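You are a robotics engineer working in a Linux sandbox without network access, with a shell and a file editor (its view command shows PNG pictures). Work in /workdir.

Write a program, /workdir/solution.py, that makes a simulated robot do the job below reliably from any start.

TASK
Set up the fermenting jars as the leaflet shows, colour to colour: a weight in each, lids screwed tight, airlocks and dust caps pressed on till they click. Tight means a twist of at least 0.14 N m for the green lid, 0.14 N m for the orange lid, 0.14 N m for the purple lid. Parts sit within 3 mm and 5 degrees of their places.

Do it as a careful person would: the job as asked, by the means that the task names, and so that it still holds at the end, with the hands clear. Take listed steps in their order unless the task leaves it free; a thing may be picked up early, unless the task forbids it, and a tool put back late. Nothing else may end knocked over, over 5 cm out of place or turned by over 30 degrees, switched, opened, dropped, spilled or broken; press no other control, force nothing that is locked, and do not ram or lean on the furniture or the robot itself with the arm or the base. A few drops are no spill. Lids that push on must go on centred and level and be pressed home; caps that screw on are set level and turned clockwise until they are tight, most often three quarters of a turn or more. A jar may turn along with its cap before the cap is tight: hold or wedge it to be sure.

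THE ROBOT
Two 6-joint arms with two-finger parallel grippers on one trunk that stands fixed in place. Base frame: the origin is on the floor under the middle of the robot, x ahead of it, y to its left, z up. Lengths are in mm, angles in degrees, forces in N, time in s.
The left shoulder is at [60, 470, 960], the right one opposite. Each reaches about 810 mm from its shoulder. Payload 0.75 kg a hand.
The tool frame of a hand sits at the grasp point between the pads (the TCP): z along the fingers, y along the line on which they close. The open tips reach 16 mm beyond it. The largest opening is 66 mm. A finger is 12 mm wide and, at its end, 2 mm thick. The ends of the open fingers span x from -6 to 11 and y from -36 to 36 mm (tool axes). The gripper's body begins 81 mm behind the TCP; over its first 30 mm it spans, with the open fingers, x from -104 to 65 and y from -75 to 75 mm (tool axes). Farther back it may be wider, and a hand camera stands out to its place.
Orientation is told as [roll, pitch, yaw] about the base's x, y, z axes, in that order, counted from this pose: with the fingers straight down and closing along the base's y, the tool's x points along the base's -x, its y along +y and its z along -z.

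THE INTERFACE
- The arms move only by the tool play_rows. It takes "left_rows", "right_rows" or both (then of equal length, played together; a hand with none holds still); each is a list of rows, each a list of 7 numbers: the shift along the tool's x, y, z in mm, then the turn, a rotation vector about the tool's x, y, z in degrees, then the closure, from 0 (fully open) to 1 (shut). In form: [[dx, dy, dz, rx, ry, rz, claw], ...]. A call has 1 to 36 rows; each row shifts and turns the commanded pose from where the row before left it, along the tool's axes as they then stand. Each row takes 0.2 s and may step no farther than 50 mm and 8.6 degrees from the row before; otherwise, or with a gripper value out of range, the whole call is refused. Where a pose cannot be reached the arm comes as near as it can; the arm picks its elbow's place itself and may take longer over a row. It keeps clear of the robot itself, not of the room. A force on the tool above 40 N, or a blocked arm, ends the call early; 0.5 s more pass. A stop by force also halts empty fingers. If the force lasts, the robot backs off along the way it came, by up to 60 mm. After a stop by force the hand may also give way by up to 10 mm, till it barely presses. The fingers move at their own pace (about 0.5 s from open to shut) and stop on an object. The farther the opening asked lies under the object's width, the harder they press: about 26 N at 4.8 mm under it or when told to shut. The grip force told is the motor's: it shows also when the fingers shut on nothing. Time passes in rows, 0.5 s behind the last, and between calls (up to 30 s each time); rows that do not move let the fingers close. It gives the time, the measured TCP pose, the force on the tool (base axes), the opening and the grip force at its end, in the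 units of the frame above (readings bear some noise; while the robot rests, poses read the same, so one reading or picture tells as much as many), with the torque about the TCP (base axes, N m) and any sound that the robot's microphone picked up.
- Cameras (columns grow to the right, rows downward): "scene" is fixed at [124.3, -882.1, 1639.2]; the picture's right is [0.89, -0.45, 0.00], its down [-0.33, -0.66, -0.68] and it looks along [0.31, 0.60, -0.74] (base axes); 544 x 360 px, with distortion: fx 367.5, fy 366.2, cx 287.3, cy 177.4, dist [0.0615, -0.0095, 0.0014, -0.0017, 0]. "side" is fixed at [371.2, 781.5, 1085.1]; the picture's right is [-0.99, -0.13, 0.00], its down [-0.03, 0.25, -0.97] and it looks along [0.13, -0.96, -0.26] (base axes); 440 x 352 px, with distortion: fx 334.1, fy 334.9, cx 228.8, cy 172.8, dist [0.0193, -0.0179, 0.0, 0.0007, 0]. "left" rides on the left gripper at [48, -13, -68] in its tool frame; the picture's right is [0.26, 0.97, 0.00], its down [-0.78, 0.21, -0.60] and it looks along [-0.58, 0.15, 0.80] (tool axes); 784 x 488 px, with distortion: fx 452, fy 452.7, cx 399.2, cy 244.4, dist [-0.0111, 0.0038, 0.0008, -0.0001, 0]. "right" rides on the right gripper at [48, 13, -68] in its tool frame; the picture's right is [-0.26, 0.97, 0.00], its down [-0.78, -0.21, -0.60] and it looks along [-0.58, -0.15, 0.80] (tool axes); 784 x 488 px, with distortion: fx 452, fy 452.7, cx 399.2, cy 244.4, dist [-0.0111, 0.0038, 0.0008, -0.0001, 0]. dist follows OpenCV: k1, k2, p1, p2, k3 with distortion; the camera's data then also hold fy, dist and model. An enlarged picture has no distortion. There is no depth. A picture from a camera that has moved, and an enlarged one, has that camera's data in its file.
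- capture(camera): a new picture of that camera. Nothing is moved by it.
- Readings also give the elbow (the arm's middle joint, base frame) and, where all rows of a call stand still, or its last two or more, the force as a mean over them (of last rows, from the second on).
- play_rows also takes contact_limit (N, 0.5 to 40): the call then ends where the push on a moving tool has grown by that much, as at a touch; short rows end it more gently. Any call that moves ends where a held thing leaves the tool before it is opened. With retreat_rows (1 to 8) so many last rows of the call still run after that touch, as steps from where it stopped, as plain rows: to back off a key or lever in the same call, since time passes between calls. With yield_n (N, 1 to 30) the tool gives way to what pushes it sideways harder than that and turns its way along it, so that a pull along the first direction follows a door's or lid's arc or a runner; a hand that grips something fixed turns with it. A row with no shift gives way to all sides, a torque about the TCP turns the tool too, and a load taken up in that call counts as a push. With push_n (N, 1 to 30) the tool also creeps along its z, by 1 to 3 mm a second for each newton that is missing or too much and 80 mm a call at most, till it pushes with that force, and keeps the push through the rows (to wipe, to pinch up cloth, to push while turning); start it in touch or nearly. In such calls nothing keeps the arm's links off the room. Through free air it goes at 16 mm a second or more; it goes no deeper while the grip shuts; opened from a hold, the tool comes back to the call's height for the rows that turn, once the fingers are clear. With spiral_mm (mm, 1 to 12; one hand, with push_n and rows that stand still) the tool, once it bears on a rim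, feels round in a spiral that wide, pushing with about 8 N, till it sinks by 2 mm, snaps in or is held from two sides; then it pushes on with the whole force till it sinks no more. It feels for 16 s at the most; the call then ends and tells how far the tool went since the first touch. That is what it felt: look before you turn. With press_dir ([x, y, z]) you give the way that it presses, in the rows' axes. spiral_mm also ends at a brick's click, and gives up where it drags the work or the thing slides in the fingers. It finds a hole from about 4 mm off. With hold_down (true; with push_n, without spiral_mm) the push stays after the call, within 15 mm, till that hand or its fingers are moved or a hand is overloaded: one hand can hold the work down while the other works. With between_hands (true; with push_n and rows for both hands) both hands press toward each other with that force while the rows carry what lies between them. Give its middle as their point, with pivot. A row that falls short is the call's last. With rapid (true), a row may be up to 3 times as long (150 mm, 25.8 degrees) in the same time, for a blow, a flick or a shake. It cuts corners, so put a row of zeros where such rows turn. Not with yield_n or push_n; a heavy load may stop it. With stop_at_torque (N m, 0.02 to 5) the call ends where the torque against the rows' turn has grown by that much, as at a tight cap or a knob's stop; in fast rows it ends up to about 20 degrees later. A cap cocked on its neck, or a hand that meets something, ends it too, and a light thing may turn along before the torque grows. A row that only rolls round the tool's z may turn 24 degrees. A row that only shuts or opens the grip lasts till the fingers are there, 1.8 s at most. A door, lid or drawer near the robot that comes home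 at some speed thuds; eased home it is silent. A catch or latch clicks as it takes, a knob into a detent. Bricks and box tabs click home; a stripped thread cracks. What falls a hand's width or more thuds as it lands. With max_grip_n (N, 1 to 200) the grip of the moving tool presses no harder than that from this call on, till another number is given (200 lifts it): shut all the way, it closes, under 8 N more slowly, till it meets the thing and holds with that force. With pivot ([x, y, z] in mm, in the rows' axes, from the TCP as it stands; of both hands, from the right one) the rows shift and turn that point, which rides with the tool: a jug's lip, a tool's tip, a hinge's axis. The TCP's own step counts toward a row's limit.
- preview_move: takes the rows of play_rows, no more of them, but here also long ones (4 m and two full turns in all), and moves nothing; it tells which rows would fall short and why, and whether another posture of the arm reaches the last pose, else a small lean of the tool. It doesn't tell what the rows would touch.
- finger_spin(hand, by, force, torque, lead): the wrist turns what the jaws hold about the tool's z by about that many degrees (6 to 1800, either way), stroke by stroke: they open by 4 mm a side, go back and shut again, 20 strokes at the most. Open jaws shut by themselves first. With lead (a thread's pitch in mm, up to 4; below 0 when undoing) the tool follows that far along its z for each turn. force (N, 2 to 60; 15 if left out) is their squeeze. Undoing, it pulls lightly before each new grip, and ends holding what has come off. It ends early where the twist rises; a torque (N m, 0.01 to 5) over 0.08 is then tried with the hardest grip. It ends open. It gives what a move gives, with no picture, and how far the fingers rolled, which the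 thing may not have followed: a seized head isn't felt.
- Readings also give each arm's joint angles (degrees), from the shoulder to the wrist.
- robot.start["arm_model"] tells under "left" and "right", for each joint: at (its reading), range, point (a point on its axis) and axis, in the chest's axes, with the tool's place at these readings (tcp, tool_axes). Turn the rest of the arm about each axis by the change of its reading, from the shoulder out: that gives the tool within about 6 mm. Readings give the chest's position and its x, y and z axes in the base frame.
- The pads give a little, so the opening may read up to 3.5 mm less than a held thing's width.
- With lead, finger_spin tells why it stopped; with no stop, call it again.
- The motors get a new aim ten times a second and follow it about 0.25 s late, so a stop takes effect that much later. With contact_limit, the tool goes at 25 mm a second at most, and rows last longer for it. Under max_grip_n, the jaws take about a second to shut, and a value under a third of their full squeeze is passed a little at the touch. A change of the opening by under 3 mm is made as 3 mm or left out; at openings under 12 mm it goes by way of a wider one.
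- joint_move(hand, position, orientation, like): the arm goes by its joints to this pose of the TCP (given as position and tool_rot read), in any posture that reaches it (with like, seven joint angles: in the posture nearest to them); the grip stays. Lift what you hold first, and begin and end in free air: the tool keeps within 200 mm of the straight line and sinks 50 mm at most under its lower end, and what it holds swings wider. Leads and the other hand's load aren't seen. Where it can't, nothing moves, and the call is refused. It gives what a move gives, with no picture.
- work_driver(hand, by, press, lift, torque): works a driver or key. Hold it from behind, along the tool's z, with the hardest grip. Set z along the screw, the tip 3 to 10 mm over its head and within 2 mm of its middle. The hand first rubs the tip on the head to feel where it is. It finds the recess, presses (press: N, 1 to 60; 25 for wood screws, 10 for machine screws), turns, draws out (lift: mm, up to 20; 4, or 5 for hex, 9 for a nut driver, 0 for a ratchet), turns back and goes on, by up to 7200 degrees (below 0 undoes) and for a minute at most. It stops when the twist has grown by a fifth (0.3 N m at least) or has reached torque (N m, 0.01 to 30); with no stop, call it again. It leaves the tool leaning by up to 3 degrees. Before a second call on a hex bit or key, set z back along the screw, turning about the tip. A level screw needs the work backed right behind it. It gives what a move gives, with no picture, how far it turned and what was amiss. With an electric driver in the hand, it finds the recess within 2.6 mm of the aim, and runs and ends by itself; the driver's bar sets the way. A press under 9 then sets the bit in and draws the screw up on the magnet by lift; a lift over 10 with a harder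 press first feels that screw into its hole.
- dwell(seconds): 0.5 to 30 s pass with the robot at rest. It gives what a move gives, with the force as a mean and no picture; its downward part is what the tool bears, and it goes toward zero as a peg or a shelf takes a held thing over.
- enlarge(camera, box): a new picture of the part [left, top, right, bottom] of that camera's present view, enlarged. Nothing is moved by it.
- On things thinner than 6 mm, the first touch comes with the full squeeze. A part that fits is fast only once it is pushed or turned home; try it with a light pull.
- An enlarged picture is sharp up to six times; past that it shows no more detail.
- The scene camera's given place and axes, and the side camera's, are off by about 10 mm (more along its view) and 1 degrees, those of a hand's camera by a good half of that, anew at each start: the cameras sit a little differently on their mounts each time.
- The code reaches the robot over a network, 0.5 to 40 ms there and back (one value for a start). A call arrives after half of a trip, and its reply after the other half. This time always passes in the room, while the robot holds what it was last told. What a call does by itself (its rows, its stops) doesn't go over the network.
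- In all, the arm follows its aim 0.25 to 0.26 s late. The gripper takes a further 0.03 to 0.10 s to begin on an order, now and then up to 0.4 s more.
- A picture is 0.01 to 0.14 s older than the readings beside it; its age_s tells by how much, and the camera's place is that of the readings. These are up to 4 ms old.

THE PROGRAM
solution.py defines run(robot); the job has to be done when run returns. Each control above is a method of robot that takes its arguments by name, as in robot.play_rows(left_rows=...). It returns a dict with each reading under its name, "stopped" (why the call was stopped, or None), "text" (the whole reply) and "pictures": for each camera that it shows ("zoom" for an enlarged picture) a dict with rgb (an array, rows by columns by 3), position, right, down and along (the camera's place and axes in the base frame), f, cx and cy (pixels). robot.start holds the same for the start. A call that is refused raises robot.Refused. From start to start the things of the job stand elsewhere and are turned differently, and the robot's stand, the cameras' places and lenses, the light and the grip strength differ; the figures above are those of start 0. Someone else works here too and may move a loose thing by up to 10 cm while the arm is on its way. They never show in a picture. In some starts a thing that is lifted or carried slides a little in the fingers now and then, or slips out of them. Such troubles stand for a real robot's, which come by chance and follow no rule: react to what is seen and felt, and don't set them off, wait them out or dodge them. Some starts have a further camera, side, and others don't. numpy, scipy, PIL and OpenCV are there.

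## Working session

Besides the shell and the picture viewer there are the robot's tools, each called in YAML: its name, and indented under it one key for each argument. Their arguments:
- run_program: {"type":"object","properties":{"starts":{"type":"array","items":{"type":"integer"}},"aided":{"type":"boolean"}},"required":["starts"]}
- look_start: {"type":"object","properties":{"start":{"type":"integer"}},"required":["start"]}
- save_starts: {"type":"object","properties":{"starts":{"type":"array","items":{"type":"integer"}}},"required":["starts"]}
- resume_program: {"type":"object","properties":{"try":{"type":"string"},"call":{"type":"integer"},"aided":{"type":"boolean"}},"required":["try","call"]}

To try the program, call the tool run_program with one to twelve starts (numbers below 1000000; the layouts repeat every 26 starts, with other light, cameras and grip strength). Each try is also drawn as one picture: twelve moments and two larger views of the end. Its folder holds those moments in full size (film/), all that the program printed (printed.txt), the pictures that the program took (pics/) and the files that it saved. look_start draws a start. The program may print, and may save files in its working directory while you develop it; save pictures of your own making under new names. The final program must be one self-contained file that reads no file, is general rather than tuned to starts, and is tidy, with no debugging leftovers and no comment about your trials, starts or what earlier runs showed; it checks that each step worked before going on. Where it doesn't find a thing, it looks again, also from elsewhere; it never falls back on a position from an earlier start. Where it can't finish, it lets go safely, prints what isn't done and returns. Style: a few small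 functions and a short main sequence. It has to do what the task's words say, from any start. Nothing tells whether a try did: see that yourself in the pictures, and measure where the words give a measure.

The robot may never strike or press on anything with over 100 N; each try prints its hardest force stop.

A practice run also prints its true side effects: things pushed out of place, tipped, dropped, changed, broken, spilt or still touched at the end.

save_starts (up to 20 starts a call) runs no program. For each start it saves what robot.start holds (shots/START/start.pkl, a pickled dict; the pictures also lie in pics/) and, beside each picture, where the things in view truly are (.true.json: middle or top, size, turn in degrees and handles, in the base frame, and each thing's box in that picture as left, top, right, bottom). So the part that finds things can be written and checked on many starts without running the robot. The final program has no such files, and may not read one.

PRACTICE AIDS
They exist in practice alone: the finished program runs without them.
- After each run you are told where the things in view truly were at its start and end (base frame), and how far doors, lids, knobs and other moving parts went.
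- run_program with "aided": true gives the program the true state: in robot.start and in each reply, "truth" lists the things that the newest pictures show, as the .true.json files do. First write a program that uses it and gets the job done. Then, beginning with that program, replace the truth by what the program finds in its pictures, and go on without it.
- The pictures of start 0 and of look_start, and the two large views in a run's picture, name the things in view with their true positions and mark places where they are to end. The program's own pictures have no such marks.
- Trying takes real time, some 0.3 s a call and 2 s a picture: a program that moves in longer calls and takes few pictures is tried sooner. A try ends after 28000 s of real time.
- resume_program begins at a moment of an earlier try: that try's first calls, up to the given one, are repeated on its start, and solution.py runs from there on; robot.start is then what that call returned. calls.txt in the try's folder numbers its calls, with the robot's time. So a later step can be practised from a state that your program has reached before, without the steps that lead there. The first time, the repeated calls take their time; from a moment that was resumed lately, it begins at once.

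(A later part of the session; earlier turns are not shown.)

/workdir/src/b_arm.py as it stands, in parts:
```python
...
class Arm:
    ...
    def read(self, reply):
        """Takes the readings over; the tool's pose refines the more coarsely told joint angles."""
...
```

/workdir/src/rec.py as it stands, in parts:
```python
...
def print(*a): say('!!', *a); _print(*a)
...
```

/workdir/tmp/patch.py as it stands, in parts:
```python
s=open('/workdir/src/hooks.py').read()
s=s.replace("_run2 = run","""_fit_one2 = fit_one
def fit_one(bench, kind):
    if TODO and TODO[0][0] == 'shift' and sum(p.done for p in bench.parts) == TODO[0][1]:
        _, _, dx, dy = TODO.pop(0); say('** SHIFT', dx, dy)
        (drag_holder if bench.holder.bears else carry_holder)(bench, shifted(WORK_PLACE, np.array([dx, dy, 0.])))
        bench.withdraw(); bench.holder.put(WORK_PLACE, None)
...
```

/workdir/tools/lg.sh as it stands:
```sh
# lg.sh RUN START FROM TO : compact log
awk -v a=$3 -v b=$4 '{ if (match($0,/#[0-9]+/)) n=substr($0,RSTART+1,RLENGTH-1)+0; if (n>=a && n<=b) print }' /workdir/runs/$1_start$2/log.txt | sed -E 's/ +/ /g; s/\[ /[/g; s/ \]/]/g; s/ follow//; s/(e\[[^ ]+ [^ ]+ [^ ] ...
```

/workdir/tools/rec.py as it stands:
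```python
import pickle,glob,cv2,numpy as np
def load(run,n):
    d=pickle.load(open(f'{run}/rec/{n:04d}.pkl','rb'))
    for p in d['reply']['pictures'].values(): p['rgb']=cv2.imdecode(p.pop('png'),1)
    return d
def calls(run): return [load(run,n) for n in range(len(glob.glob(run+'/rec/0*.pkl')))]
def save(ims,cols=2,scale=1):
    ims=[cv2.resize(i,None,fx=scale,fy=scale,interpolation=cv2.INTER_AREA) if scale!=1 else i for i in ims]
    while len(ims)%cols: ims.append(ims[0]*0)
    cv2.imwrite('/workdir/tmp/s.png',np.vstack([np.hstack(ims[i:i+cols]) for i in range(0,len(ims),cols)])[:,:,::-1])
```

run_program:
  starts: [144,145,146,147,148,150,151,152,153,154,155,138]
  aided: true

```text
start 144: the program ran to its end; ended at 829 s after 496 calls; force stops 0; side effects: none; picture: runs/028_start144/film.png
truly, at the start (base frame, mm): jar holder middle [608.0, -51.0, 755.0], turned -80.0 degrees; cabbage jar middle [601.0, 330.0, 795.0], turned -115.0 degrees; pickle weight middle [436.0, 37.0, 753.0], turned -125.0 degrees; carrot jar middle [668.0, 202.0, 795.0], turned -84.0 degrees; pickle weight middle [468.0, -50.0, 753.0], turned -103.0 degrees; beetroot jar middle [551.0, 217.0, 795.0], turned -77.0 degrees; pickle weight middle [471.0, -137.0, 753.0], turned -94.0 degrees; green lid middle [460.0, -351.0, 754.0], turned -92.0 degrees; green airlock middle [671.0, -376.0, 782.0], turned -86.0 degrees; green dust cap middle [459.0, 327.0, 749.0], turned -117.0 degrees; orange lid middle [575.0, -282.0, 754.0], turned -72.0 degrees; orange airlock middle [676.0, -441.0, 782.0], turned -86.0 degrees; orange dust cap middle [382.0, 113.0, 749.0], turned -119.0 degrees; purple lid middle [399.0, -191.0, 754.0], turned -93.0 degrees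; purple airlock middle [666.0, -312.0, 782.0], turned -86.0 degrees; purple dust cap middle [346.0, 194.0, 749.0], turned -80.0 degrees
truly, at the end (base frame, mm): jar holder middle [372.0, -72.0, 755.0], turned -99.0 degrees; cabbage jar middle [387.0, 23.0, 801.0], turned 162.0 degrees; pickle weight middle [358.0, -166.0, 841.0], turned -128.0 degrees; carrot jar middle [373.0, -73.0, 801.0], turned -127.0 degrees; pickle weight middle [373.0, -73.0, 841.0], turned 144.0 degrees; beetroot jar middle [358.0, -166.0, 801.0], turned -153.0 degrees; pickle weight middle [386.0, 21.0, 841.0], turned -157.0 degrees; green lid middle [387.0, 23.0, 863.0], turned -52.0 degrees; green airlock middle [671.0, -376.0, 782.0], turned -86.0 degrees; green dust cap middle [459.0, 327.0, 749.0], turned -117.0 degrees; orange lid middle [575.0, -282.0, 754.0], turned -72.0 degrees; orange airlock middle [676.0, -441.0, 782.0], turned -86.0 degrees; orange dust cap middle [382.0, 113.0, 749.0], turned -119.0 degrees; purple lid middle [462.0, -247.0, 754.0], turned -105.0 degrees; purple airlock middle [666.0, -312.0, 782.0], turned -86.0 degrees; purple dust cap middle [346.0, 194.0, 749.0], turned -80.0 degrees
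fit_one: the holder has been moved
fit_one: the holder has been moved
fit_one: the right arm doesn't reach
fit_one: the right arm doesn't reach
fit_one: the right arm doesn't reach
fit_one: the right arm doesn't reach
fit_one: the right arm doesn't reach
fit_one: the right arm doesn't reach
Not done: green lid, orange lid, purple lid, green airlock, orange airlock, purple airlock, purple dust cap, orange dust cap, green dust cap, holder back in its place

start 145: the program ran to its end; ended at 1427 s after 761 calls; force stops 0; side effects: none; picture: runs/028_start145/film.png
truly, at the start (base frame, mm): jar holder middle [601.0, -128.0, 755.0], turned -84.0 degrees; cabbage jar middle [560.0, 167.0, 795.0], turned -108.0 degrees; pickle weight middle [420.0, -70.0, 753.0], turned -62.0 degrees; carrot jar middle [663.0, 120.0, 795.0], turned -122.0 degrees; pickle weight middle [488.0, -148.0, 753.0], turned -109.0 degrees; beetroot jar middle [570.0, 80.0, 795.0], turned -90.0 degrees; pickle weight middle [494.0, -277.0, 753.0], turned -99.0 degrees; green lid middle [342.0, -398.0, 754.0], turned -95.0 degrees; green airlock middle [789.0, -325.0, 782.0], turned -88.0 degrees; green dust cap middle [357.0, 74.0, 749.0], turned -91.0 degrees; orange lid middle [626.0, -413.0, 754.0], turned -117.0 degrees; orange airlock middle [791.0, -390.0, 782.0], turned -88.0 degrees; orange dust cap middle [423.0, 9.0, 749.0], turned -113.0 degrees; purple lid middle [532.0, -404.0, 754.0], turned -107.0 degrees; purple airlock middle [787.0, -260.0, 782.0], turned -88.0 degrees; purple dust cap middle [424.0, 148.0, 749.0], turned -61.0 degrees
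truly, at the end (base frame, mm): jar holder middle [601.0, -126.0, 755.0], turned -84.0 degrees; cabbage jar middle [589.0, -30.0, 801.0], turned 68.0 degrees; pickle weight middle [611.0, -221.0, 841.0], turned 82.0 degrees; carrot jar middle [600.0, -126.0, 801.0], turned -121.0 degrees; pickle weight middle [601.0, -127.0, 841.0], turned -112.0 degrees; beetroot jar middle [610.0, -222.0, 801.0], turned 68.0 degrees; pickle weight middle [591.0, -30.0, 841.0], turned 135.0 degrees; green lid middle [589.0, -30.0, 857.0], turned 10.0 degrees; green airlock middle [589.0, -30.0, 893.0], turned -43.0 degrees; green dust cap middle [589.0, -30.0, 925.0], turned -53.0 degrees; orange lid middle [600.0, -126.0, 857.0], turned 90.0 degrees; orange airlock middle [600.0, -126.0, 893.0], turned -65.0 degrees; orange dust cap middle [600.0, -126.0, 925.0], turned -34.0 degrees; purple lid middle [610.0, -222.0, 857.0], turned -3.0 degrees; purple airlock middle [610.0, -222.0, 893.0], turned -63.0 degrees; purple dust cap middle [610.0, -221.0, 925.0], turned -36.0 degrees
fit_one: the left arm can't take a straight way

start 146: the program ran to its end; ended at 1513 s after 825 calls; force stops 0; side effects: none; picture: runs/028_start146/film.png
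truly, at the start (base frame, mm): jar holder middle [626.0, -140.0, 755.0], turned -69.0 degrees; cabbage jar middle [568.0, 194.0, 795.0], turned -93.0 degrees; pickle weight middle [439.0, -69.0, 753.0], turned -78.0 degrees; carrot jar middle [656.0, 133.0, 795.0], turned -98.0 degrees; pickle weight middle [444.0, -156.0, 753.0], turned -117.0 degrees; beetroot jar middle [560.0, 98.0, 795.0], turned -99.0 degrees; pickle weight middle [482.0, -247.0, 753.0], turned -95.0 degrees; green lid middle [387.0, -379.0, 754.0], turned -105.0 degrees; green airlock middle [698.0, -457.0, 782.0], turned -85.0 degrees; green dust cap middle [472.0, 196.0, 749.0], turned -121.0 degrees; orange lid middle [582.0, -415.0, 754.0], turned -91.0 degrees; orange airlock middle [704.0, -521.0, 782.0], turned -85.0 degrees; orange dust cap middle [456.0, 29.0, 749.0], turned -118.0 degrees; purple lid middle [356.0, -289.0, 754.0], turned -94.0 degrees; purple airlock middle [692.0, -392.0, 782.0], turned -85.0 degrees; purple dust cap middle [340.0, 38.0, 749.0], turned -67.0 degrees
truly, at the end (base frame, mm): jar holder middle [625.0, -136.0, 755.0], turned -69.0 degrees; cabbage jar middle [589.0, -47.0, 801.0], turned -168.0 degrees; pickle weight middle [624.0, -139.0, 841.0], turned -177.0 degrees; carrot jar middle [625.0, -137.0, 801.0], turned -82.0 degrees; pickle weight middle [659.0, -226.0, 841.0], turned 119.0 degrees; beetroot jar middle [659.0, -226.0, 801.0], turned -156.0 degrees; pickle weight middle [589.0, -48.0, 841.0], turned -102.0 degrees; green lid middle [589.0, -47.0, 857.0], turned 80.0 degrees; green airlock middle [589.0, -47.0, 893.0], turned 12.0 degrees; green dust cap middle [589.0, -47.0, 925.0], turned -124.0 degrees; orange lid middle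 [625.0, -137.0, 857.0], turned 132.0 degrees; orange airlock middle [625.0, -137.0, 893.0], turned -7.0 degrees; orange dust cap middle [625.0, -137.0, 925.0], turned -42.0 degrees; purple lid middle [659.0, -226.0, 857.0], turned 170.0 degrees; purple airlock middle [659.0, -226.0, 893.0], turned -29.0 degrees; purple dust cap middle [659.0, -226.0, 925.0], turned -19.0 degrees
fit_one: the holder has been moved
fit_one: there is no way to take the orange jar

start 147: the program ran to its end; ended at 1256 s after 675 calls; force stops 0; side effects: none; picture: runs/028_start147/film.png
truly, at the start (base frame, mm): jar holder middle [633.0, -148.0, 755.0], turned -88.0 degrees; cabbage jar middle [543.0, 181.0, 795.0], turned -64.0 degrees; pickle weight middle [474.0, -54.0, 753.0], turned -90.0 degrees; carrot jar middle [663.0, 190.0, 795.0], turned -58.0 degrees; pickle weight middle [540.0, -235.0, 753.0], turned -102.0 degrees; beetroot jar middle [612.0, 63.0, 795.0], turned -89.0 degrees; pickle weight middle [443.0, -187.0, 753.0], turned -91.0 degrees; green lid middle [360.0, -398.0, 754.0], turned -112.0 degrees; green airlock middle [763.0, -424.0, 782.0], turned -109.0 degrees; green dust cap middle [349.0, 97.0, 749.0], turned -103.0 degrees; orange lid middle [585.0, -378.0, 754.0], turned -83.0 degrees; orange airlock middle [742.0, -486.0, 782.0], turned -109.0 degrees; orange dust cap middle [483.0, 49.0, 749.0], turned -90.0 degrees; purple lid middle [442.0, -295.0, 754.0], turned -68.0 degrees; purple airlock middle [784.0, -363.0, 782.0], turned -109.0 degrees; purple dust cap middle [417.0, 85.0, 749.0], turned -111.0 degrees
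truly, at the end (base frame, mm): jar holder middle [635.0, -140.0, 755.0], turned -89.0 degrees; cabbage jar middle [632.0, -44.0, 801.0], turned -124.0 degrees; pickle weight middle [636.0, -236.0, 841.0], turned -38.0 degrees; carrot jar middle [634.0, -140.0, 801.0], turned -82.0 degrees; pickle weight middle [630.0, -44.0, 841.0], turned -96.0 degrees; beetroot jar middle [636.0, -236.0, 801.0], turned -163.0 degrees; pickle weight middle [634.0, -139.0, 841.0], turned 156.0 degrees; green lid middle [632.0, -44.0, 857.0], turned 86.0 degrees; green airlock middle [632.0, -44.0, 893.0], turned -53.0 degrees; green dust cap middle [632.0, -44.0, 925.0], turned -81.0 degrees; orange lid middle [634.0, -140.0, 857.0], turned 111.0 degrees; orange airlock middle [634.0, -140.0, 893.0], turned -57.0 degrees; orange dust cap middle [634.0, -140.0, 925.0], turned -65.0 degrees; purple lid middle [636.0, -236.0, 857.0], turned 104.0 degrees; purple airlock middle [636.0, -236.0, 893.0], turned -52.0 degrees; purple dust cap middle [636.0, -236.0, 925.0], turned -87.0 degrees

start 148: the program ran to its end; ended at 1441 s after 815 calls; force stops 0; side effects: none; picture: runs/028_start148/film.png
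truly, at the start (base frame, mm): jar holder middle [622.0, -60.0, 755.0], turned -110.0 degrees; cabbage jar middle [555.0, 330.0, 795.0], turned -74.0 degrees; pickle weight middle [465.0, 37.0, 753.0], turned -67.0 degrees; carrot jar middle [687.0, 194.0, 795.0], turned -91.0 degrees; pickle weight middle [446.0, -56.0, 753.0], turned -109.0 degrees; beetroot jar middle [533.0, 172.0, 795.0], turned -84.0 degrees; pickle weight middle [419.0, -138.0, 753.0], turned -84.0 degrees; green lid middle [547.0, -361.0, 754.0], turned -110.0 degrees; green airlock middle [700.0, -353.0, 782.0], turned -102.0 degrees; green dust cap middle [348.0, 194.0, 749.0], turned -86.0 degrees; orange lid middle [589.0, -270.0, 754.0], turned -90.0 degrees; orange airlock middle [686.0, -416.0, 782.0], turned -102.0 degrees; orange dust cap middle [461.0, 124.0, 749.0], turned -89.0 degrees; purple lid middle [369.0, -214.0, 754.0], turned -100.0 degrees; purple airlock middle [714.0, -289.0, 782.0], turned -102.0 degrees; purple dust cap middle [459.0, 265.0, 749.0], turned -100.0 degrees
truly, at the end (base frame, mm): jar holder middle [622.0, -60.0, 755.0], turned -110.0 degrees; cabbage jar middle [653.0, 31.0, 801.0], turned 135.0 degrees; pickle weight middle [590.0, -151.0, 841.0], turned 117.0 degrees; carrot jar middle [621.0, -59.0, 801.0], turned 180.0 degrees; pickle weight middle [655.0, 31.0, 841.0], turned 93.0 degrees; beetroot jar middle [589.0, -150.0, 801.0], turned -137.0 degrees; pickle weight middle [619.0, -58.0, 841.0], turned 118.0 degrees; green lid middle [653.0, 31.0, 857.0], turned 38.0 degrees; green airlock middle [653.0, 31.0, 893.0], turned -65.0 degrees; green dust cap middle [653.0, 31.0, 925.0], turned -79.0 degrees; orange lid middle [621.0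, -59.0, 857.0], turned 69.0 degrees; orange airlock middle [621.0, -59.0, 893.0], turned -78.0 degrees; orange dust cap middle [621.0, -59.0, 925.0], turned -130.0 degrees; purple lid middle [589.0, -150.0, 857.0], turned 35.0 degrees; purple airlock middle [589.0, -150.0, 893.0], turned -92.0 degrees; purple dust cap middle [589.0, -150.0, 925.0], turned -177.0 degrees
bring_holder: the right arm was stopped: stopped in row 7 (right hand): the held thing left the tool; the commanded pose is now the measured one
fit_one: the holder has been moved

start 150: the program ran to its end; ended at 1190 s after 646 calls; force stops 0; side effects: none; picture: runs/028_start150/film.png
truly, at the start (base frame, mm): jar holder middle [583.0, -46.0, 755.0], turned -101.0 degrees; cabbage jar middle [539.0, 293.0, 795.0], turned -84.0 degrees; pickle weight middle [422.0, 47.0, 753.0], turned -103.0 degrees; carrot jar middle [683.0, 217.0, 795.0], turned -82.0 degrees; pickle weight middle [443.0, -70.0, 753.0], turned -92.0 degrees; beetroot jar middle [557.0, 200.0, 795.0], turned -103.0 degrees; pickle weight middle [466.0, -175.0, 753.0], turned -106.0 degrees; green lid middle [575.0, -385.0, 754.0], turned -77.0 degrees; green airlock middle [743.0, -333.0, 782.0], turned -61.0 degrees; green dust cap middle [394.0, 285.0, 749.0], turned -111.0 degrees; orange lid middle [568.0, -256.0, 754.0], turned -86.0 degrees; orange airlock middle [774.0, -390.0, 782.0], turned -61.0 degrees; orange dust cap middle [416.0, 118.0, 749.0], turned -79.0 degrees; purple lid middle [380.0, -194.0, 754.0], turned -79.0 degrees; purple airlock middle [711.0, -276.0, 782.0], turned -61.0 degrees; purple dust cap middle [481.0, 162.0, 749.0], turned -87.0 degrees
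truly, at the end (base frame, mm): jar holder middle [590.0, -39.0, 755.0], turned -101.0 degrees; cabbage jar middle [607.0, 54.0, 801.0], turned 118.0 degrees; pickle weight middle [589.0, -40.0, 841.0], turned -159.0 degrees; carrot jar middle [589.0, -40.0, 801.0], turned 165.0 degrees; pickle weight middle [607.0, 54.0, 841.0], turned 108.0 degrees; beetroot jar middle [570.0, -132.0, 801.0], turned 139.0 degrees; pickle weight middle [571.0, -131.0, 841.0], turned 121.0 degrees; green lid middle [607.0, 54.0, 857.0], turned 82.0 degrees; green airlock middle [607.0, 54.0, 893.0], turned -34.0 degrees; green dust cap middle [607.0, 54.0, 925.0], turned 172.0 degrees; orange lid middle [589.0, -40.0, 857.0], turned 49.0 degrees; orange airlock middle [589.0, -40.0, 893.0], turned -48.0 degrees; orange dust cap middle [589.0, -40.0, 925.0], turned -97.0 degrees; purple lid middle [570.0, -132.0, 857.0], turned 43.0 degrees; purple airlock middle [570.0, -132.0, 893.0], turned -43.0 degrees; purple dust cap middle [570.0, -132.0, 925.0], turned -86.0 degrees

start 151: the program ran to its end; ended at 1343 s after 719 calls; force stops 0; side effects: none; picture: runs/028_start151/film.png
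truly, at the start (base frame, mm): jar holder middle [600.0, -125.0, 755.0], turned -99.0 degrees; cabbage jar middle [565.0, 181.0, 795.0], turned -67.0 degrees; pickle weight middle [468.0, -42.0, 753.0], turned -75.0 degrees; carrot jar middle [677.0, 172.0, 795.0], turned -82.0 degrees; pickle weight middle [460.0, -117.0, 753.0], turned -71.0 degrees; beetroot jar middle [602.0, 77.0, 795.0], turned -88.0 degrees; pickle weight middle [462.0, -229.0, 753.0], turned -83.0 degrees; green lid middle [573.0, -513.0, 754.0], turned -72.0 degrees; green airlock middle [741.0, -347.0, 782.0], turned -88.0 degrees; green dust cap middle [463.0, 243.0, 749.0], turned -99.0 degrees; orange lid middle [575.0, -385.0, 754.0], turned -75.0 degrees; orange airlock middle [743.0, -412.0, 782.0], turned -88.0 degrees; orange dust cap middle [380.0, -57.0, 749.0], turned -65.0 degrees; purple lid middle [413.0, -364.0, 754.0], turned -56.0 degrees; purple airlock middle [739.0, -282.0, 782.0], turned -88.0 degrees; purple dust cap middle [383.0, 60.0, 749.0], turned -63.0 degrees
truly, at the end (base frame, mm): jar holder middle [601.0, -110.0, 755.0], turned -99.0 degrees; cabbage jar middle [614.0, -16.0, 801.0], turned 149.0 degrees; pickle weight middle [587.0, -204.0, 841.0], turned -136.0 degrees; carrot jar middle [600.0, -111.0, 801.0], turned -175.0 degrees; pickle weight middle [599.0, -110.0, 841.0], turned 130.0 degrees; beetroot jar middle [585.0, -204.0, 801.0], turned 165.0 degrees; pickle weight middle [614.0, -16.0, 841.0], turned -125.0 degrees; green lid middle [614.0, -16.0, 857.0], turned 81.0 degrees; green airlock middle [614.0, -16.0, 893.0], turned -26.0 degrees; green dust cap middle [614.0, -16.0, 925.0], turned -113.0 degrees; orange lid middle [600.0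, -111.0, 857.0], turned 79.0 degrees; orange airlock middle [600.0, -111.0, 893.0], turned -67.0 degrees; orange dust cap middle [600.0, -111.0, 925.0], turned -26.0 degrees; purple lid middle [585.0, -204.0, 857.0], turned 113.0 degrees; purple airlock middle [585.0, -204.0, 893.0], turned -88.0 degrees; purple dust cap middle [585.0, -204.0, 925.0], turned -45.0 degrees
fit_one: the left arm was stopped: stopped in row 9 (left hand): the held thing left the tool; the commanded pose is now the measured one
fit_one: the left arm was stopped: stopped in row 10 (left hand): the held thing left the tool; the commanded pose is now the measured one

start 152: the program ran to its end; ended at 1218 s after 648 calls; force stops 0; side effects: none; picture: runs/028_start152/film.png
truly, at the start (base frame, mm): jar holder middle [632.0, -162.0, 755.0], turned -105.0 degrees; cabbage jar middle [537.0, 162.0, 795.0], turned -93.0 degrees; pickle weight middle [448.0, -67.0, 753.0], turned -60.0 degrees; carrot jar middle [658.0, 145.0, 795.0], turned -106.0 degrees; pickle weight middle [479.0, -138.0, 753.0], turned -105.0 degrees; beetroot jar middle [555.0, 62.0, 795.0], turned -86.0 degrees; pickle weight middle [460.0, -276.0, 753.0], turned -90.0 degrees; green lid middle [458.0, -498.0, 754.0], turned -90.0 degrees; green airlock middle [781.0, -433.0, 782.0], turned -93.0 degrees; green dust cap middle [519.0, 246.0, 749.0], turned -65.0 degrees; orange lid middle [571.0, -376.0, 754.0], turned -85.0 degrees; orange airlock middle [777.0, -498.0, 782.0], turned -93.0 degrees; orange dust cap middle [357.0, -23.0, 749.0], turned -97.0 degrees; purple lid middle [470.0, -367.0, 754.0], turned -54.0 degrees; purple airlock middle [785.0, -369.0, 782.0], turned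 -93.0 degrees; purple dust cap middle [417.0, 98.0, 749.0], turned -111.0 degrees
truly, at the end (base frame, mm): jar holder middle [633.0, -152.0, 755.0], turned -105.0 degrees; cabbage jar middle [657.0, -59.0, 801.0], turned -175.0 degrees; pickle weight middle [607.0, -243.0, 841.0], turned -38.0 degrees; carrot jar middle [633.0, -152.0, 801.0], turned -157.0 degrees; pickle weight middle [633.0, -152.0, 841.0], turned -130.0 degrees; beetroot jar middle [608.0, -244.0, 801.0], turned -7.0 degrees; pickle weight middle [657.0, -58.0, 841.0], turned -117.0 degrees; green lid middle [657.0, -59.0, 857.0], turned 78.0 degrees; green airlock middle [657.0, -59.0, 893.0], turned -63.0 degrees; green dust cap middle [657.0, -59.0, 925.0], turned -109.0 degrees; orange lid middle [632.0, -152.0, 857.0], turned 98.0 degrees; orange airlock middle [632.0, -152.0, 893.0], turned -75.0 degrees; orange dust cap middle [632.0, -152.0, 925.0], turned -23.0 degrees; purple lid middle [608.0, -244.0, 857.0], turned -61.0 degrees; purple airlock middle [608.0, -244.0, 893.0], turned -93.0 degrees; purple dust cap middle [608.0, -244.0, 925.0], turned -104.0 degrees

start 153: the program ran to its end; ended at 1179 s after 643 calls; force stops 0; side effects: none; picture: runs/028_start153/film.png
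truly, at the start (base frame, mm): jar holder middle [626.0, -128.0, 755.0], turned -86.0 degrees; cabbage jar middle [547.0, 213.0, 795.0], turned -65.0 degrees; pickle weight middle [400.0, -123.0, 753.0], turned -84.0 degrees; carrot jar middle [664.0, 107.0, 795.0], turned -83.0 degrees; pickle weight middle [477.0, -73.0, 753.0], turned -93.0 degrees; beetroot jar middle [574.0, 83.0, 795.0], turned -112.0 degrees; pickle weight middle [480.0, -266.0, 753.0], turned -110.0 degrees; green lid middle [362.0, -360.0, 754.0], turned -89.0 degrees; green airlock middle [742.0, -427.0, 782.0], turned -53.0 degrees; green dust cap middle [371.0, 132.0, 749.0], turned -91.0 degrees; orange lid middle [604.0, -379.0, 754.0], turned -97.0 degrees; orange airlock middle [781.0, -479.0, 782.0], turned -53.0 degrees; orange dust cap middle [473.0, 53.0, 749.0], turned -96.0 degrees; purple lid middle [366.0, -269.0, 754.0], turned -72.0 degrees; purple airlock middle [703.0, -375.0, 782.0], turned -53.0 degrees; purple dust cap middle [467.0, 113.0, 749.0], turned -97.0 degrees
truly, at the end (base frame, mm): jar holder middle [627.0, -119.0, 755.0], turned -87.0 degrees; cabbage jar middle [620.0, -25.0, 801.0], turned -145.0 degrees; pickle weight middle [632.0, -215.0, 841.0], turned 97.0 degrees; carrot jar middle [626.0, -121.0, 801.0], turned -171.0 degrees; pickle weight middle [625.0, -119.0, 841.0], turned -142.0 degrees; beetroot jar middle [632.0, -214.0, 801.0], turned 141.0 degrees; pickle weight middle [621.0, -26.0, 841.0], turned -129.0 degrees; green lid middle [620.0, -25.0, 857.0], turned 18.0 degrees; green airlock middle [620.0, -25.0, 893.0], turned -7.0 degrees; green dust cap middle [620.0, -25.0, 925.0], turned -75.0 degrees; orange lid middle [626.0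, -121.0, 857.0], turned 69.0 degrees; orange airlock middle [626.0, -121.0, 893.0], turned -18.0 degrees; orange dust cap middle [626.0, -121.0, 925.0], turned -59.0 degrees; purple lid middle [632.0, -214.0, 857.0], turned 20.0 degrees; purple airlock middle [632.0, -214.0, 893.0], turned -18.0 degrees; purple dust cap middle [632.0, -214.0, 925.0], turned -78.0 degrees

start 154: the program ran to its end; ended at 1298 s after 714 calls; force stops 0; side effects: none; picture: runs/028_start154/film.png
truly, at the start (base frame, mm): jar holder middle [561.0, -150.0, 755.0], turned -88.0 degrees; cabbage jar middle [585.0, 229.0, 795.0], turned -117.0 degrees; pickle weight middle [441.0, -80.0, 753.0], turned -91.0 degrees; carrot jar middle [690.0, 146.0, 795.0], turned -83.0 degrees; pickle weight middle [433.0, -155.0, 753.0], turned -74.0 degrees; beetroot jar middle [600.0, 105.0, 795.0], turned -64.0 degrees; pickle weight middle [465.0, -283.0, 753.0], turned -89.0 degrees; green lid middle [446.0, -487.0, 754.0], turned -91.0 degrees; green airlock middle [703.0, -324.0, 782.0], turned -62.0 degrees; green dust cap middle [379.0, 122.0, 749.0], turned -79.0 degrees; orange lid middle [568.0, -408.0, 754.0], turned -67.0 degrees; orange airlock middle [734.0, -381.0, 782.0], turned -62.0 degrees; orange dust cap middle [455.0, 38.0, 749.0], turned -95.0 degrees; purple lid middle [468.0, -402.0, 754.0], turned -89.0 degrees; purple airlock middle [672.0, -267.0, 782.0], turned -62.0 degrees; purple dust cap middle [341.0, -1.0, 749.0], turned -68.0 degrees
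truly, at the end (base frame, mm): jar holder middle [561.0, -144.0, 755.0], turned -88.0 degrees; cabbage jar middle [556.0, -49.0, 801.0], turned 129.0 degrees; pickle weight middle [558.0, -145.0, 841.0], turned 147.0 degrees; carrot jar middle [559.0, -144.0, 801.0], turned 170.0 degrees; pickle weight middle [562.0, -239.0, 841.0], turned 104.0 degrees; beetroot jar middle [563.0, -239.0, 801.0], turned 163.0 degrees; pickle weight middle [555.0, -48.0, 841.0], turned -136.0 degrees; green lid middle [556.0, -49.0, 857.0], turned 32.0 degrees; green airlock middle [556.0, -49.0, 893.0], turned -24.0 degrees; green dust cap middle [556.0, -49.0, 925.0], turned -54.0 degrees; orange lid middle [559.0, -144.0, 857.0], turned 134.0 degrees; orange airlock middle [559.0, -144.0, 893.0], turned -15.0 degrees; orange dust cap middle [559.0, -144.0, 925.0], turned -67.0 degrees; purple lid middle [563.0, -239.0, 857.0], turned 37.0 degrees; purple airlock middle [563.0, -239.0, 893.0], turned -33.0 degrees; purple dust cap middle [563.0, -239.0, 925.0], turned -21.0 degrees
fit_one: the holder has been moved

start 155: the program ran to its end; ended at 1243 s after 677 calls; force stops 0; side effects: none; picture: runs/028_start155/film.png
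truly, at the start (base frame, mm): jar holder middle [599.0, -166.0, 755.0], turned -102.0 degrees; cabbage jar middle [548.0, 212.0, 795.0], turned -94.0 degrees; pickle weight middle [443.0, -62.0, 753.0], turned -89.0 degrees; carrot jar middle [662.0, 133.0, 795.0], turned -92.0 degrees; pickle weight middle [440.0, -154.0, 753.0], turned -105.0 degrees; beetroot jar middle [560.0, 83.0, 795.0], turned -70.0 degrees; pickle weight middle [431.0, -241.0, 753.0], turned -78.0 degrees; green lid middle [420.0, -472.0, 754.0], turned -118.0 degrees; green airlock middle [758.0, -455.0, 782.0], turned -90.0 degrees; green dust cap middle [394.0, 98.0, 749.0], turned -108.0 degrees; orange lid middle [629.0, -405.0, 754.0], turned -109.0 degrees; orange airlock middle [758.0, -520.0, 782.0], turned -90.0 degrees; orange dust cap middle [449.0, 18.0, 749.0], turned -65.0 degrees; purple lid middle [443.0, -381.0, 754.0], turned -85.0 degrees; purple airlock middle [759.0, -390.0, 782.0], turned -90.0 degrees; purple dust cap middle [460.0, 95.0, 749.0], turned -86.0 degrees
truly, at the end (base frame, mm): jar holder middle [601.0, -155.0, 755.0], turned -102.0 degrees; cabbage jar middle [620.0, -61.0, 801.0], turned -161.0 degrees; pickle weight middle [601.0, -155.0, 841.0], turned 131.0 degrees; carrot jar middle [600.0, -154.0, 801.0], turned 162.0 degrees; pickle weight middle [578.0, -249.0, 841.0], turned 108.0 degrees; beetroot jar middle [579.0, -249.0, 801.0], turned -149.0 degrees; pickle weight middle [620.0, -61.0, 841.0], turned -90.0 degrees; green lid middle [620.0, -61.0, 857.0], turned 101.0 degrees; green airlock middle [620.0, -61.0, 893.0], turned -57.0 degrees; green dust cap middle [620.0, -61.0, 925.0], turned -119.0 degrees; orange lid middle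 [600.0, -154.0, 857.0], turned 73.0 degrees; orange airlock middle [600.0, -154.0, 893.0], turned -56.0 degrees; orange dust cap middle [600.0, -154.0, 925.0], turned -9.0 degrees; purple lid middle [579.0, -249.0, 857.0], turned 94.0 degrees; purple airlock middle [579.0, -249.0, 893.0], turned -85.0 degrees; purple dust cap middle [579.0, -249.0, 925.0], turned -69.0 degrees

start 138: the program ran to its end; ended at 1216 s after 655 calls; force stops 0; side effects: none; picture: runs/028_start138/film.png
truly, at the start (base frame, mm): jar holder middle [566.0, -145.0, 755.0], turned -89.0 degrees; cabbage jar middle [691.0, 223.0, 795.0], turned -91.0 degrees; pickle weight middle [465.0, -33.0, 753.0], turned -95.0 degrees; carrot jar middle [603.0, 180.0, 795.0], turned -58.0 degrees; pickle weight middle [461.0, -110.0, 753.0], turned -88.0 degrees; beetroot jar middle [605.0, 83.0, 795.0], turned -91.0 degrees; pickle weight middle [470.0, -197.0, 753.0], turned -74.0 degrees; green lid middle [405.0, -455.0, 754.0], turned -67.0 degrees; green airlock middle [757.0, -300.0, 782.0], turned -108.0 degrees; green dust cap middle [429.0, 202.0, 749.0], turned -65.0 degrees; orange lid middle [614.0, -346.0, 754.0], turned -90.0 degrees; orange airlock middle [737.0, -362.0, 782.0], turned -108.0 degrees; orange dust cap middle [348.0, -66.0, 749.0], turned -123.0 degrees; purple lid middle [357.0, -254.0, 754.0], turned -104.0 degrees; purple airlock middle [776.0, -238.0, 782.0], turned -108.0 degrees; purple dust cap middle [512.0, 147.0, 749.0], turned -80.0 degrees
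truly, at the end (base frame, mm): jar holder middle [565.0, -139.0, 755.0], turned -90.0 degrees; cabbage jar middle [564.0, -43.0, 801.0], turned 122.0 degrees; pickle weight middle [562.0, -138.0, 841.0], turned -148.0 degrees; carrot jar middle [564.0, -138.0, 801.0], turned -148.0 degrees; pickle weight middle [565.0, -235.0, 841.0], turned 94.0 degrees; beetroot jar middle [564.0, -235.0, 801.0], turned 150.0 degrees; pickle weight middle [564.0, -42.0, 841.0], turned 119.0 degrees; green lid middle [564.0, -43.0, 857.0], turned 56.0 degrees; green airlock middle [564.0, -43.0, 893.0], turned -53.0 degrees; green dust cap middle [564.0, -43.0, 925.0], turned -53.0 degrees; orange lid middle [564.0, -138.0, 857.0], turned 71.0 degrees; orange airlock middle [564.0, -138.0, 893.0], turned -64.0 degrees; orange dust cap middle [564.0, -138.0, 925.0], turned -91.0 degrees; purple lid middle [564.0, -235.0, 857.0], turned 23.0 degrees; purple airlock middle [564.0, -235.0, 893.0], turned -91.0 degrees; purple dust cap middle [564.0, -235.0, 925.0], turned -38.0 degrees
```

```bash
cd /workdir
for s in 144 145 146 154; do echo "--- $s"; grep -n '^!!\|^\*\*\|FIND holder\|SEE holder' runs/028_start$s/log.txt | sed -E 's/ +/ /g; s/\[ /[/g; s/ \]/]/g' | cut -c1-120 | awk '/SHIFT|!!/{f=1} f' | head -12; done; for s in 151 148; do echo "--- $s"; grep -B3 '^!!.*left the tool' runs/028_start$s/log.txt | sed -E 's/ +/ /g; s/\[ /[/g; s/ \]/]/g; s/ follow//; s/(e\[[^ ]+ [^ ]+ [^ ]+) [^]]*\]/\1]/; s/the commanded pose.*//' | cut -c1-120 | grep -v '^!!'; done
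```

```text
--- 144
152:** SHIFT -55 0
171: #217 SEE holder q1.00 at[313.8 -80.5 739.7] d[4.2 1.7 -0.] ERR[0.1 0.8 -0.3] tilt0 yaw0.3 
180: #231 SEE holder q0.30 at[368. -80. 740.] d[0. 0. 0.] ERR[54.3 1.9 0.] tilt0 yaw1.6 NOT SEEN
181: FIND holder in 1: [318.9 12.9 740.3]
182:!! fit_one: the holder has been moved
231: #289 SEE holder q0.08 at[370.2 -84.9 740.3] d[0. 0. 0.] ERR[16.5 95.1 0.3] tilt0 yaw6.4 NOT SEEN
232: FIND holder in 1: [352.2 -178.6 740.]
236:!! fit_one: the holder has been moved
296: #368 SEE holder q1.00 at[373.1 -72.6 740.1] d[1.3 3.1 0.1] ERR[0.3 1.4 0.1] tilt0 yaw-0.5 
371:!! fit_one: the right arm doesn't reach
379:!! fit_one: the right arm doesn't reach
385:!! fit_one: the right arm doesn't reach
--- 145
224:** SHIFT -40 -40
239:!! fit_one: the left arm can't take a straight way
277: #341 SEE holder q1.00 at[370.9 -72.5 739.4] d[-2.3 2.7 -0.1] ERR[-0. 0.6 -0.6] tilt0 yaw-0.2 
585: #693 SEE holder q1.00 at[370.9 -72.9 739.5] d[-0. -0.4 0.1] ERR[-0. 0.2 -0.5] tilt0 yaw-0.3 
598: #708 SEE holder q1.00 at[368.2 -133.2 739.4] d[-0.2 0.1 -0.1] ERR[-0.7 -0.1 -0.6] tilt0 yaw-0.2 
613: #727 SEE holder q1.00 at[445.7 -134.1 739.5] d[0.3 0.3 0.1] ERR[-0.2 0.1 -0.5] tilt0 yaw0.2 
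627: #743 SEE holder q1.00 at[523.5 -131.3 739.7] d[0.5 0.6 0.2] ERR[0.6 -0.1 -0.3] tilt0 yaw-0.2 
641: #759 SEE holder q1.00 at[599.6 -125. 739.7] d[-0.6 0.5 0.] ERR[-0.2 0.3 -0.3] tilt0 yaw-0.0 
--- 146
350:** SHIFT -60 20
372: #447 SEE holder q1.00 at[307.1 -61.1 740.6] d[5.4 0.9 -0.1] ERR[-0.7 -0.6 0.6] tilt0 yaw0.2 
381: #461 SEE holder q0.00 at[368. -80. 740.] d[0. 0. 0.] ERR[60.4 -18.8 0.] tilt0 yaw-0.3 NOT SEEN
382: FIND holder in 1: [306.3 34.5 740.]
383:!! fit_one: the holder has been moved
409: #502 SEE holder q0.69 at[306.3 34.5 740.] d[0. 0. 0.] ERR[-2.7 95. 0.] tilt0 yaw0.2 NOT SEEN
410: FIND holder in 1: no
412: #505 SEE holder q0.65 at[306.3 34.5 740.] d[0. 0. 0.] ERR[-2.7 95. 0.] tilt0 yaw0.2 NOT SEEN
413: FIND holder in 1: no
415: #508 SEE holder q0.47 at[306.3 34.5 740.] d[0. 0. 0.] ERR[-2.7 95. 0.] tilt0 yaw0.2 NOT SEEN
416: FIND holder in 1: [307.5 -62.1 740.]
417:!! fit_one: there is no way to take the orange jar
--- 154
123:!! fit_one: the holder has been moved
127: #170 SEE holder q1.00 at[377.9 -174.3 739.6] d[-1.3 0.4 -0.5] ERR[-0.4 0.3 -0.4] tilt0 yaw-0.0 
157: #211 SEE holder q0.97 at[378.7 -172.9 739.8] d[0.8 1.4 0.2] ERR[0.4 1.6 -0.2] tilt0 yaw-0.1 
171: #227 SEE holder q1.00 at[368.7 -81. 740.1] d[0.7 0.5 0.1] ERR[0.3 1.5 0.1] tilt0 yaw-0.3 
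174: #232 SEE holder q1.00 at[369.3 -82.7 740.4] d[0.6 -1.6 0.3] ERR[0.9 -0.2 0.4] tilt0 yaw-0.3 
195: #257 SEE holder q1.00 at[369. -82.6 740.2] d[-0.3 0. -0.1] ERR[0.6 -1.1 0.2] tilt0 yaw-0.1 
213: #278 SEE holder q1.00 at[369.3 -82.5 740.3] d[0.3 0.2 0.1] ERR[0.9 -1. 0.3] tilt0 yaw-0.2 
547: #659 SEE holder q1.00 at[369. -82. 740.5] d[-0.3 0.5 0.1] ERR[0.6 -0.5 0.5] tilt0 yaw-0.3 
560: #674 SEE holder q1.00 at[369.5 -152.3 740.4] d[0.9 0.3 -0.] ERR[1.2 0.2 0.4] tilt0 yaw0.0 
576: #694 SEE holder q1.00 at[463.9 -149.7 739.9] d[-0.9 1.9 -0.5] ERR[-0.5 -0.1 -0.1] tilt0 yaw0.0 
592: #712 SEE holder q1.00 at[558.6 -144.4 740.] d[-1.3 2.8 0.1] ERR[-0.7 0.3 -0.] tilt0 yaw0.0 
--- 151
 #155 287s l p[676.3 181.2 825.1] e[0.8 0.7 0.7] n12 F3 Mz0.04 g66.1 
 #156 288s l grip p[676.3 180.7 825.1] F2 Mz-0.06 g59.2 
 #157 290s l p[678.9 179.9 876.7] e[3.3 -0.6 12.2] n7 F2 Mz0.01 g0.0 stopped in row 9 (left hand): the held thing left t
--
 #200 366s l grip p[563. 185.4 825.3] F3 Mz0.22 g59.2 
 #201 369s l p[564.6 186. 866.2] e[1.4 0.5 -0.] n8 F-8 Mz0.02 g59.2 
 #202 372s l p[393.7 34.1 898.7] e[28.5 12.6 24.9] n13 F0 Mz0.08 g0.0 stopped in row 10 (left hand): the held thing left
--- 148
 #147 254s r p[584.4 -54.1 772.4] e[1.6 -0.9 0.8] n7 F3 Mz0.01 g33.9 
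 #148 256s r grip p[584. -53.7 772.5] F2 Mz0.0 g16.4 
 #149 258s r p[585.8 -50.2 827.2] e[3. 3.1 15.7] n7 F-1 Mz-0.03 g0.0 stopped in row 7 (right hand): the held thing left 
```

```bash
cd /workdir && bash tools/lg.sh 028 151 202 275 130 | grep -v ' p\[' | head -30; python3 - <<'E'
import pickle,glob
for n in (202,205,210):
    r=pickle.load(open(f'/workdir/runs/028_start151/rec/{n:04d}.pkl','rb'))['reply']
    print(n,[(t['name'],t['centre'],t['tilt']) for t in r.get('truth',[]) if 'jar' in t['name']], r.get('heard'))
r=pickle.load(open(f'/workdir/runs/027_start142/rec/0180.pkl','rb'))['reply']
print([t for t in r['truth'] if 'cabbage' in t['name']])
E
```

```text
!! fit_one: the left arm was stopped: stopped in row 10 (left hand): the held thing left the tool; the commanded pose is now the m
 #209 SEE weight for the green jar q1.00 at[463.7 -228.9 740.3] d[-0.3 0.2 0.1] ERR[0.2 0.1 0.3] 
 #212 SEE weight for the orange jar q1.00 at[462.1 -116.7 740.3] d[0.3 -0.6 0.1] ERR[0.5 0.3 0.3] 
 #212 SEE weight for the purple jar q1.00 at[470.3 -41.5 740.2] d[0.5 0 0.] ERR[0.7 0.5 0.2] 
 #217 SEE green jar q0.11 at[396.5 26.9 740.] d[0 0 0.] ERR[-129.2 -114.1 25.] tilt90 NOT SEEN
 FIND green jar in 1: [490.7 98.8 769.5]
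 #217 SEE orange dust cap q1.00 at[480.1 28.8 740.1] d[-0.1 -0.1 0.] ERR[-0.6 -0.2 0.1] 
 #220 SEE purple dust cap q1.00 at[380.8 110.5 739.5] d[0.2 -0.2 -0.3] ERR[0.1 -0.6 -0.5] 
 #220 SEE green dust cap q1.00 at[465 242.8 739.5] d[0.6 0 -0.2] ERR[0.3 -0.2 -0.5] 
 #223 SEE green jar q0.98 at[489.3 99.7 769.1] d[-1.4 0.9 -0.4] ERR[0.4 -0.4 -0.8] tilt90 
 #235 SEE green jar q0.96 at[500.6 107.7 739.9] d[0.2 -0.4 -0.1] ERR[-0.1 -0.2 -0.1] 
 #239 SEE holder q1.00 at[366.3 -79 739.5] d[0 0.1 -0.1] ERR[-0.3 0 -0.5] yaw-0.2 
 #242 SEE green jar q0.94 at[500.7 108 740.1] d[0.1 0.2 0.2] ERR[0 0 0.1] 
 #250 HELD green jar q0.93 d[0.1 -0.6 0 0 0.1 0.] ERR[-0.3 -1.2 0.2] | target ERR[-0.3 0 -0.5] yaw-0.2
 #260 SEE green jar q0.81 at[366 17.1 746.] d[-0.3 -0.1 -0.] ERR[0.3 -0.9 -0.] 
== fit_one weight call 260 t476 real947
 #265 SEE green jar q0.98 at[366.1 17.7 746.6] d[0.1 0.5 0.7] ERR[0.4 -0.4 0.6] 
 #268 SEE weight for the green jar q1.00 at[464.2 -229 740.6] d[0.5 -0.1 0.3] ERR[0.7 0 0.6] 
 #274 HELD weight for the green jar q0.76 d[0.3 -0.1 -0.9 0.3 -0.3 -0.] ERR[0.6 0.6 1.1] | target ERR[0.4 -0.4 0.6]
202 [('jar holder', [365.0, -79.0, 755.0], 0), ('cabbage jar', [524.0, 141.0, 770.0], 90), ('carrot jar', [364.0, -78.0, 801.0], 0), ('beetroot jar', [365.0, -175.0, 801.0], 0)] None
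205 [('jar holder', [365.0, -79.0, 755.0], 0), ('cabbage jar', [524.0, 141.0, 770.0], 90), ('carrot jar', [364.0, -78.0, 801.0], 0), ('beetroot jar', [365.0, -175.0, 801.0], 0)] None
210 [('jar holder', [365.0, -79.0, 755.0], 0), ('cabbage jar', [524.0, 141.0, 770.0], 90), ('carrot jar', [364.0, -78.0, 801.0], 0), ('beetroot jar', [365.0, -175.0, 801.0], 0)] None
[{'name': 'cabbage jar', 'centre': [376.0, 4.0, 807.0], 'size': [60.0, 60.0, 110.0], 'yaw': 171.0, 'tilt': 29, 'foot_top_z': [742.0, 872.0]}]
```

```bash
cd /workdir && rm -f tmp/s.png && cat > tmp/x.py <<'E'
exec(open('/workdir/tools/offl.py').read())
ims=[]
for run,n in [('027_start142',180),('027_start142',183),('028_start144',231),('028_start144',289)]:
    c=load('/workdir/runs/'+run,n); ims.append(cv2.resize(c['reply']['pictures'][c['args']['camera']]['rgb'],(588,366)))
cv2.imwrite('/workdir/tmp/s.png',np.vstack([np.hstack(ims[:2]),np.hstack(ims[2:])])[...,::-1])
E
python3 tmp/x.py
```

```text
(no output)
```

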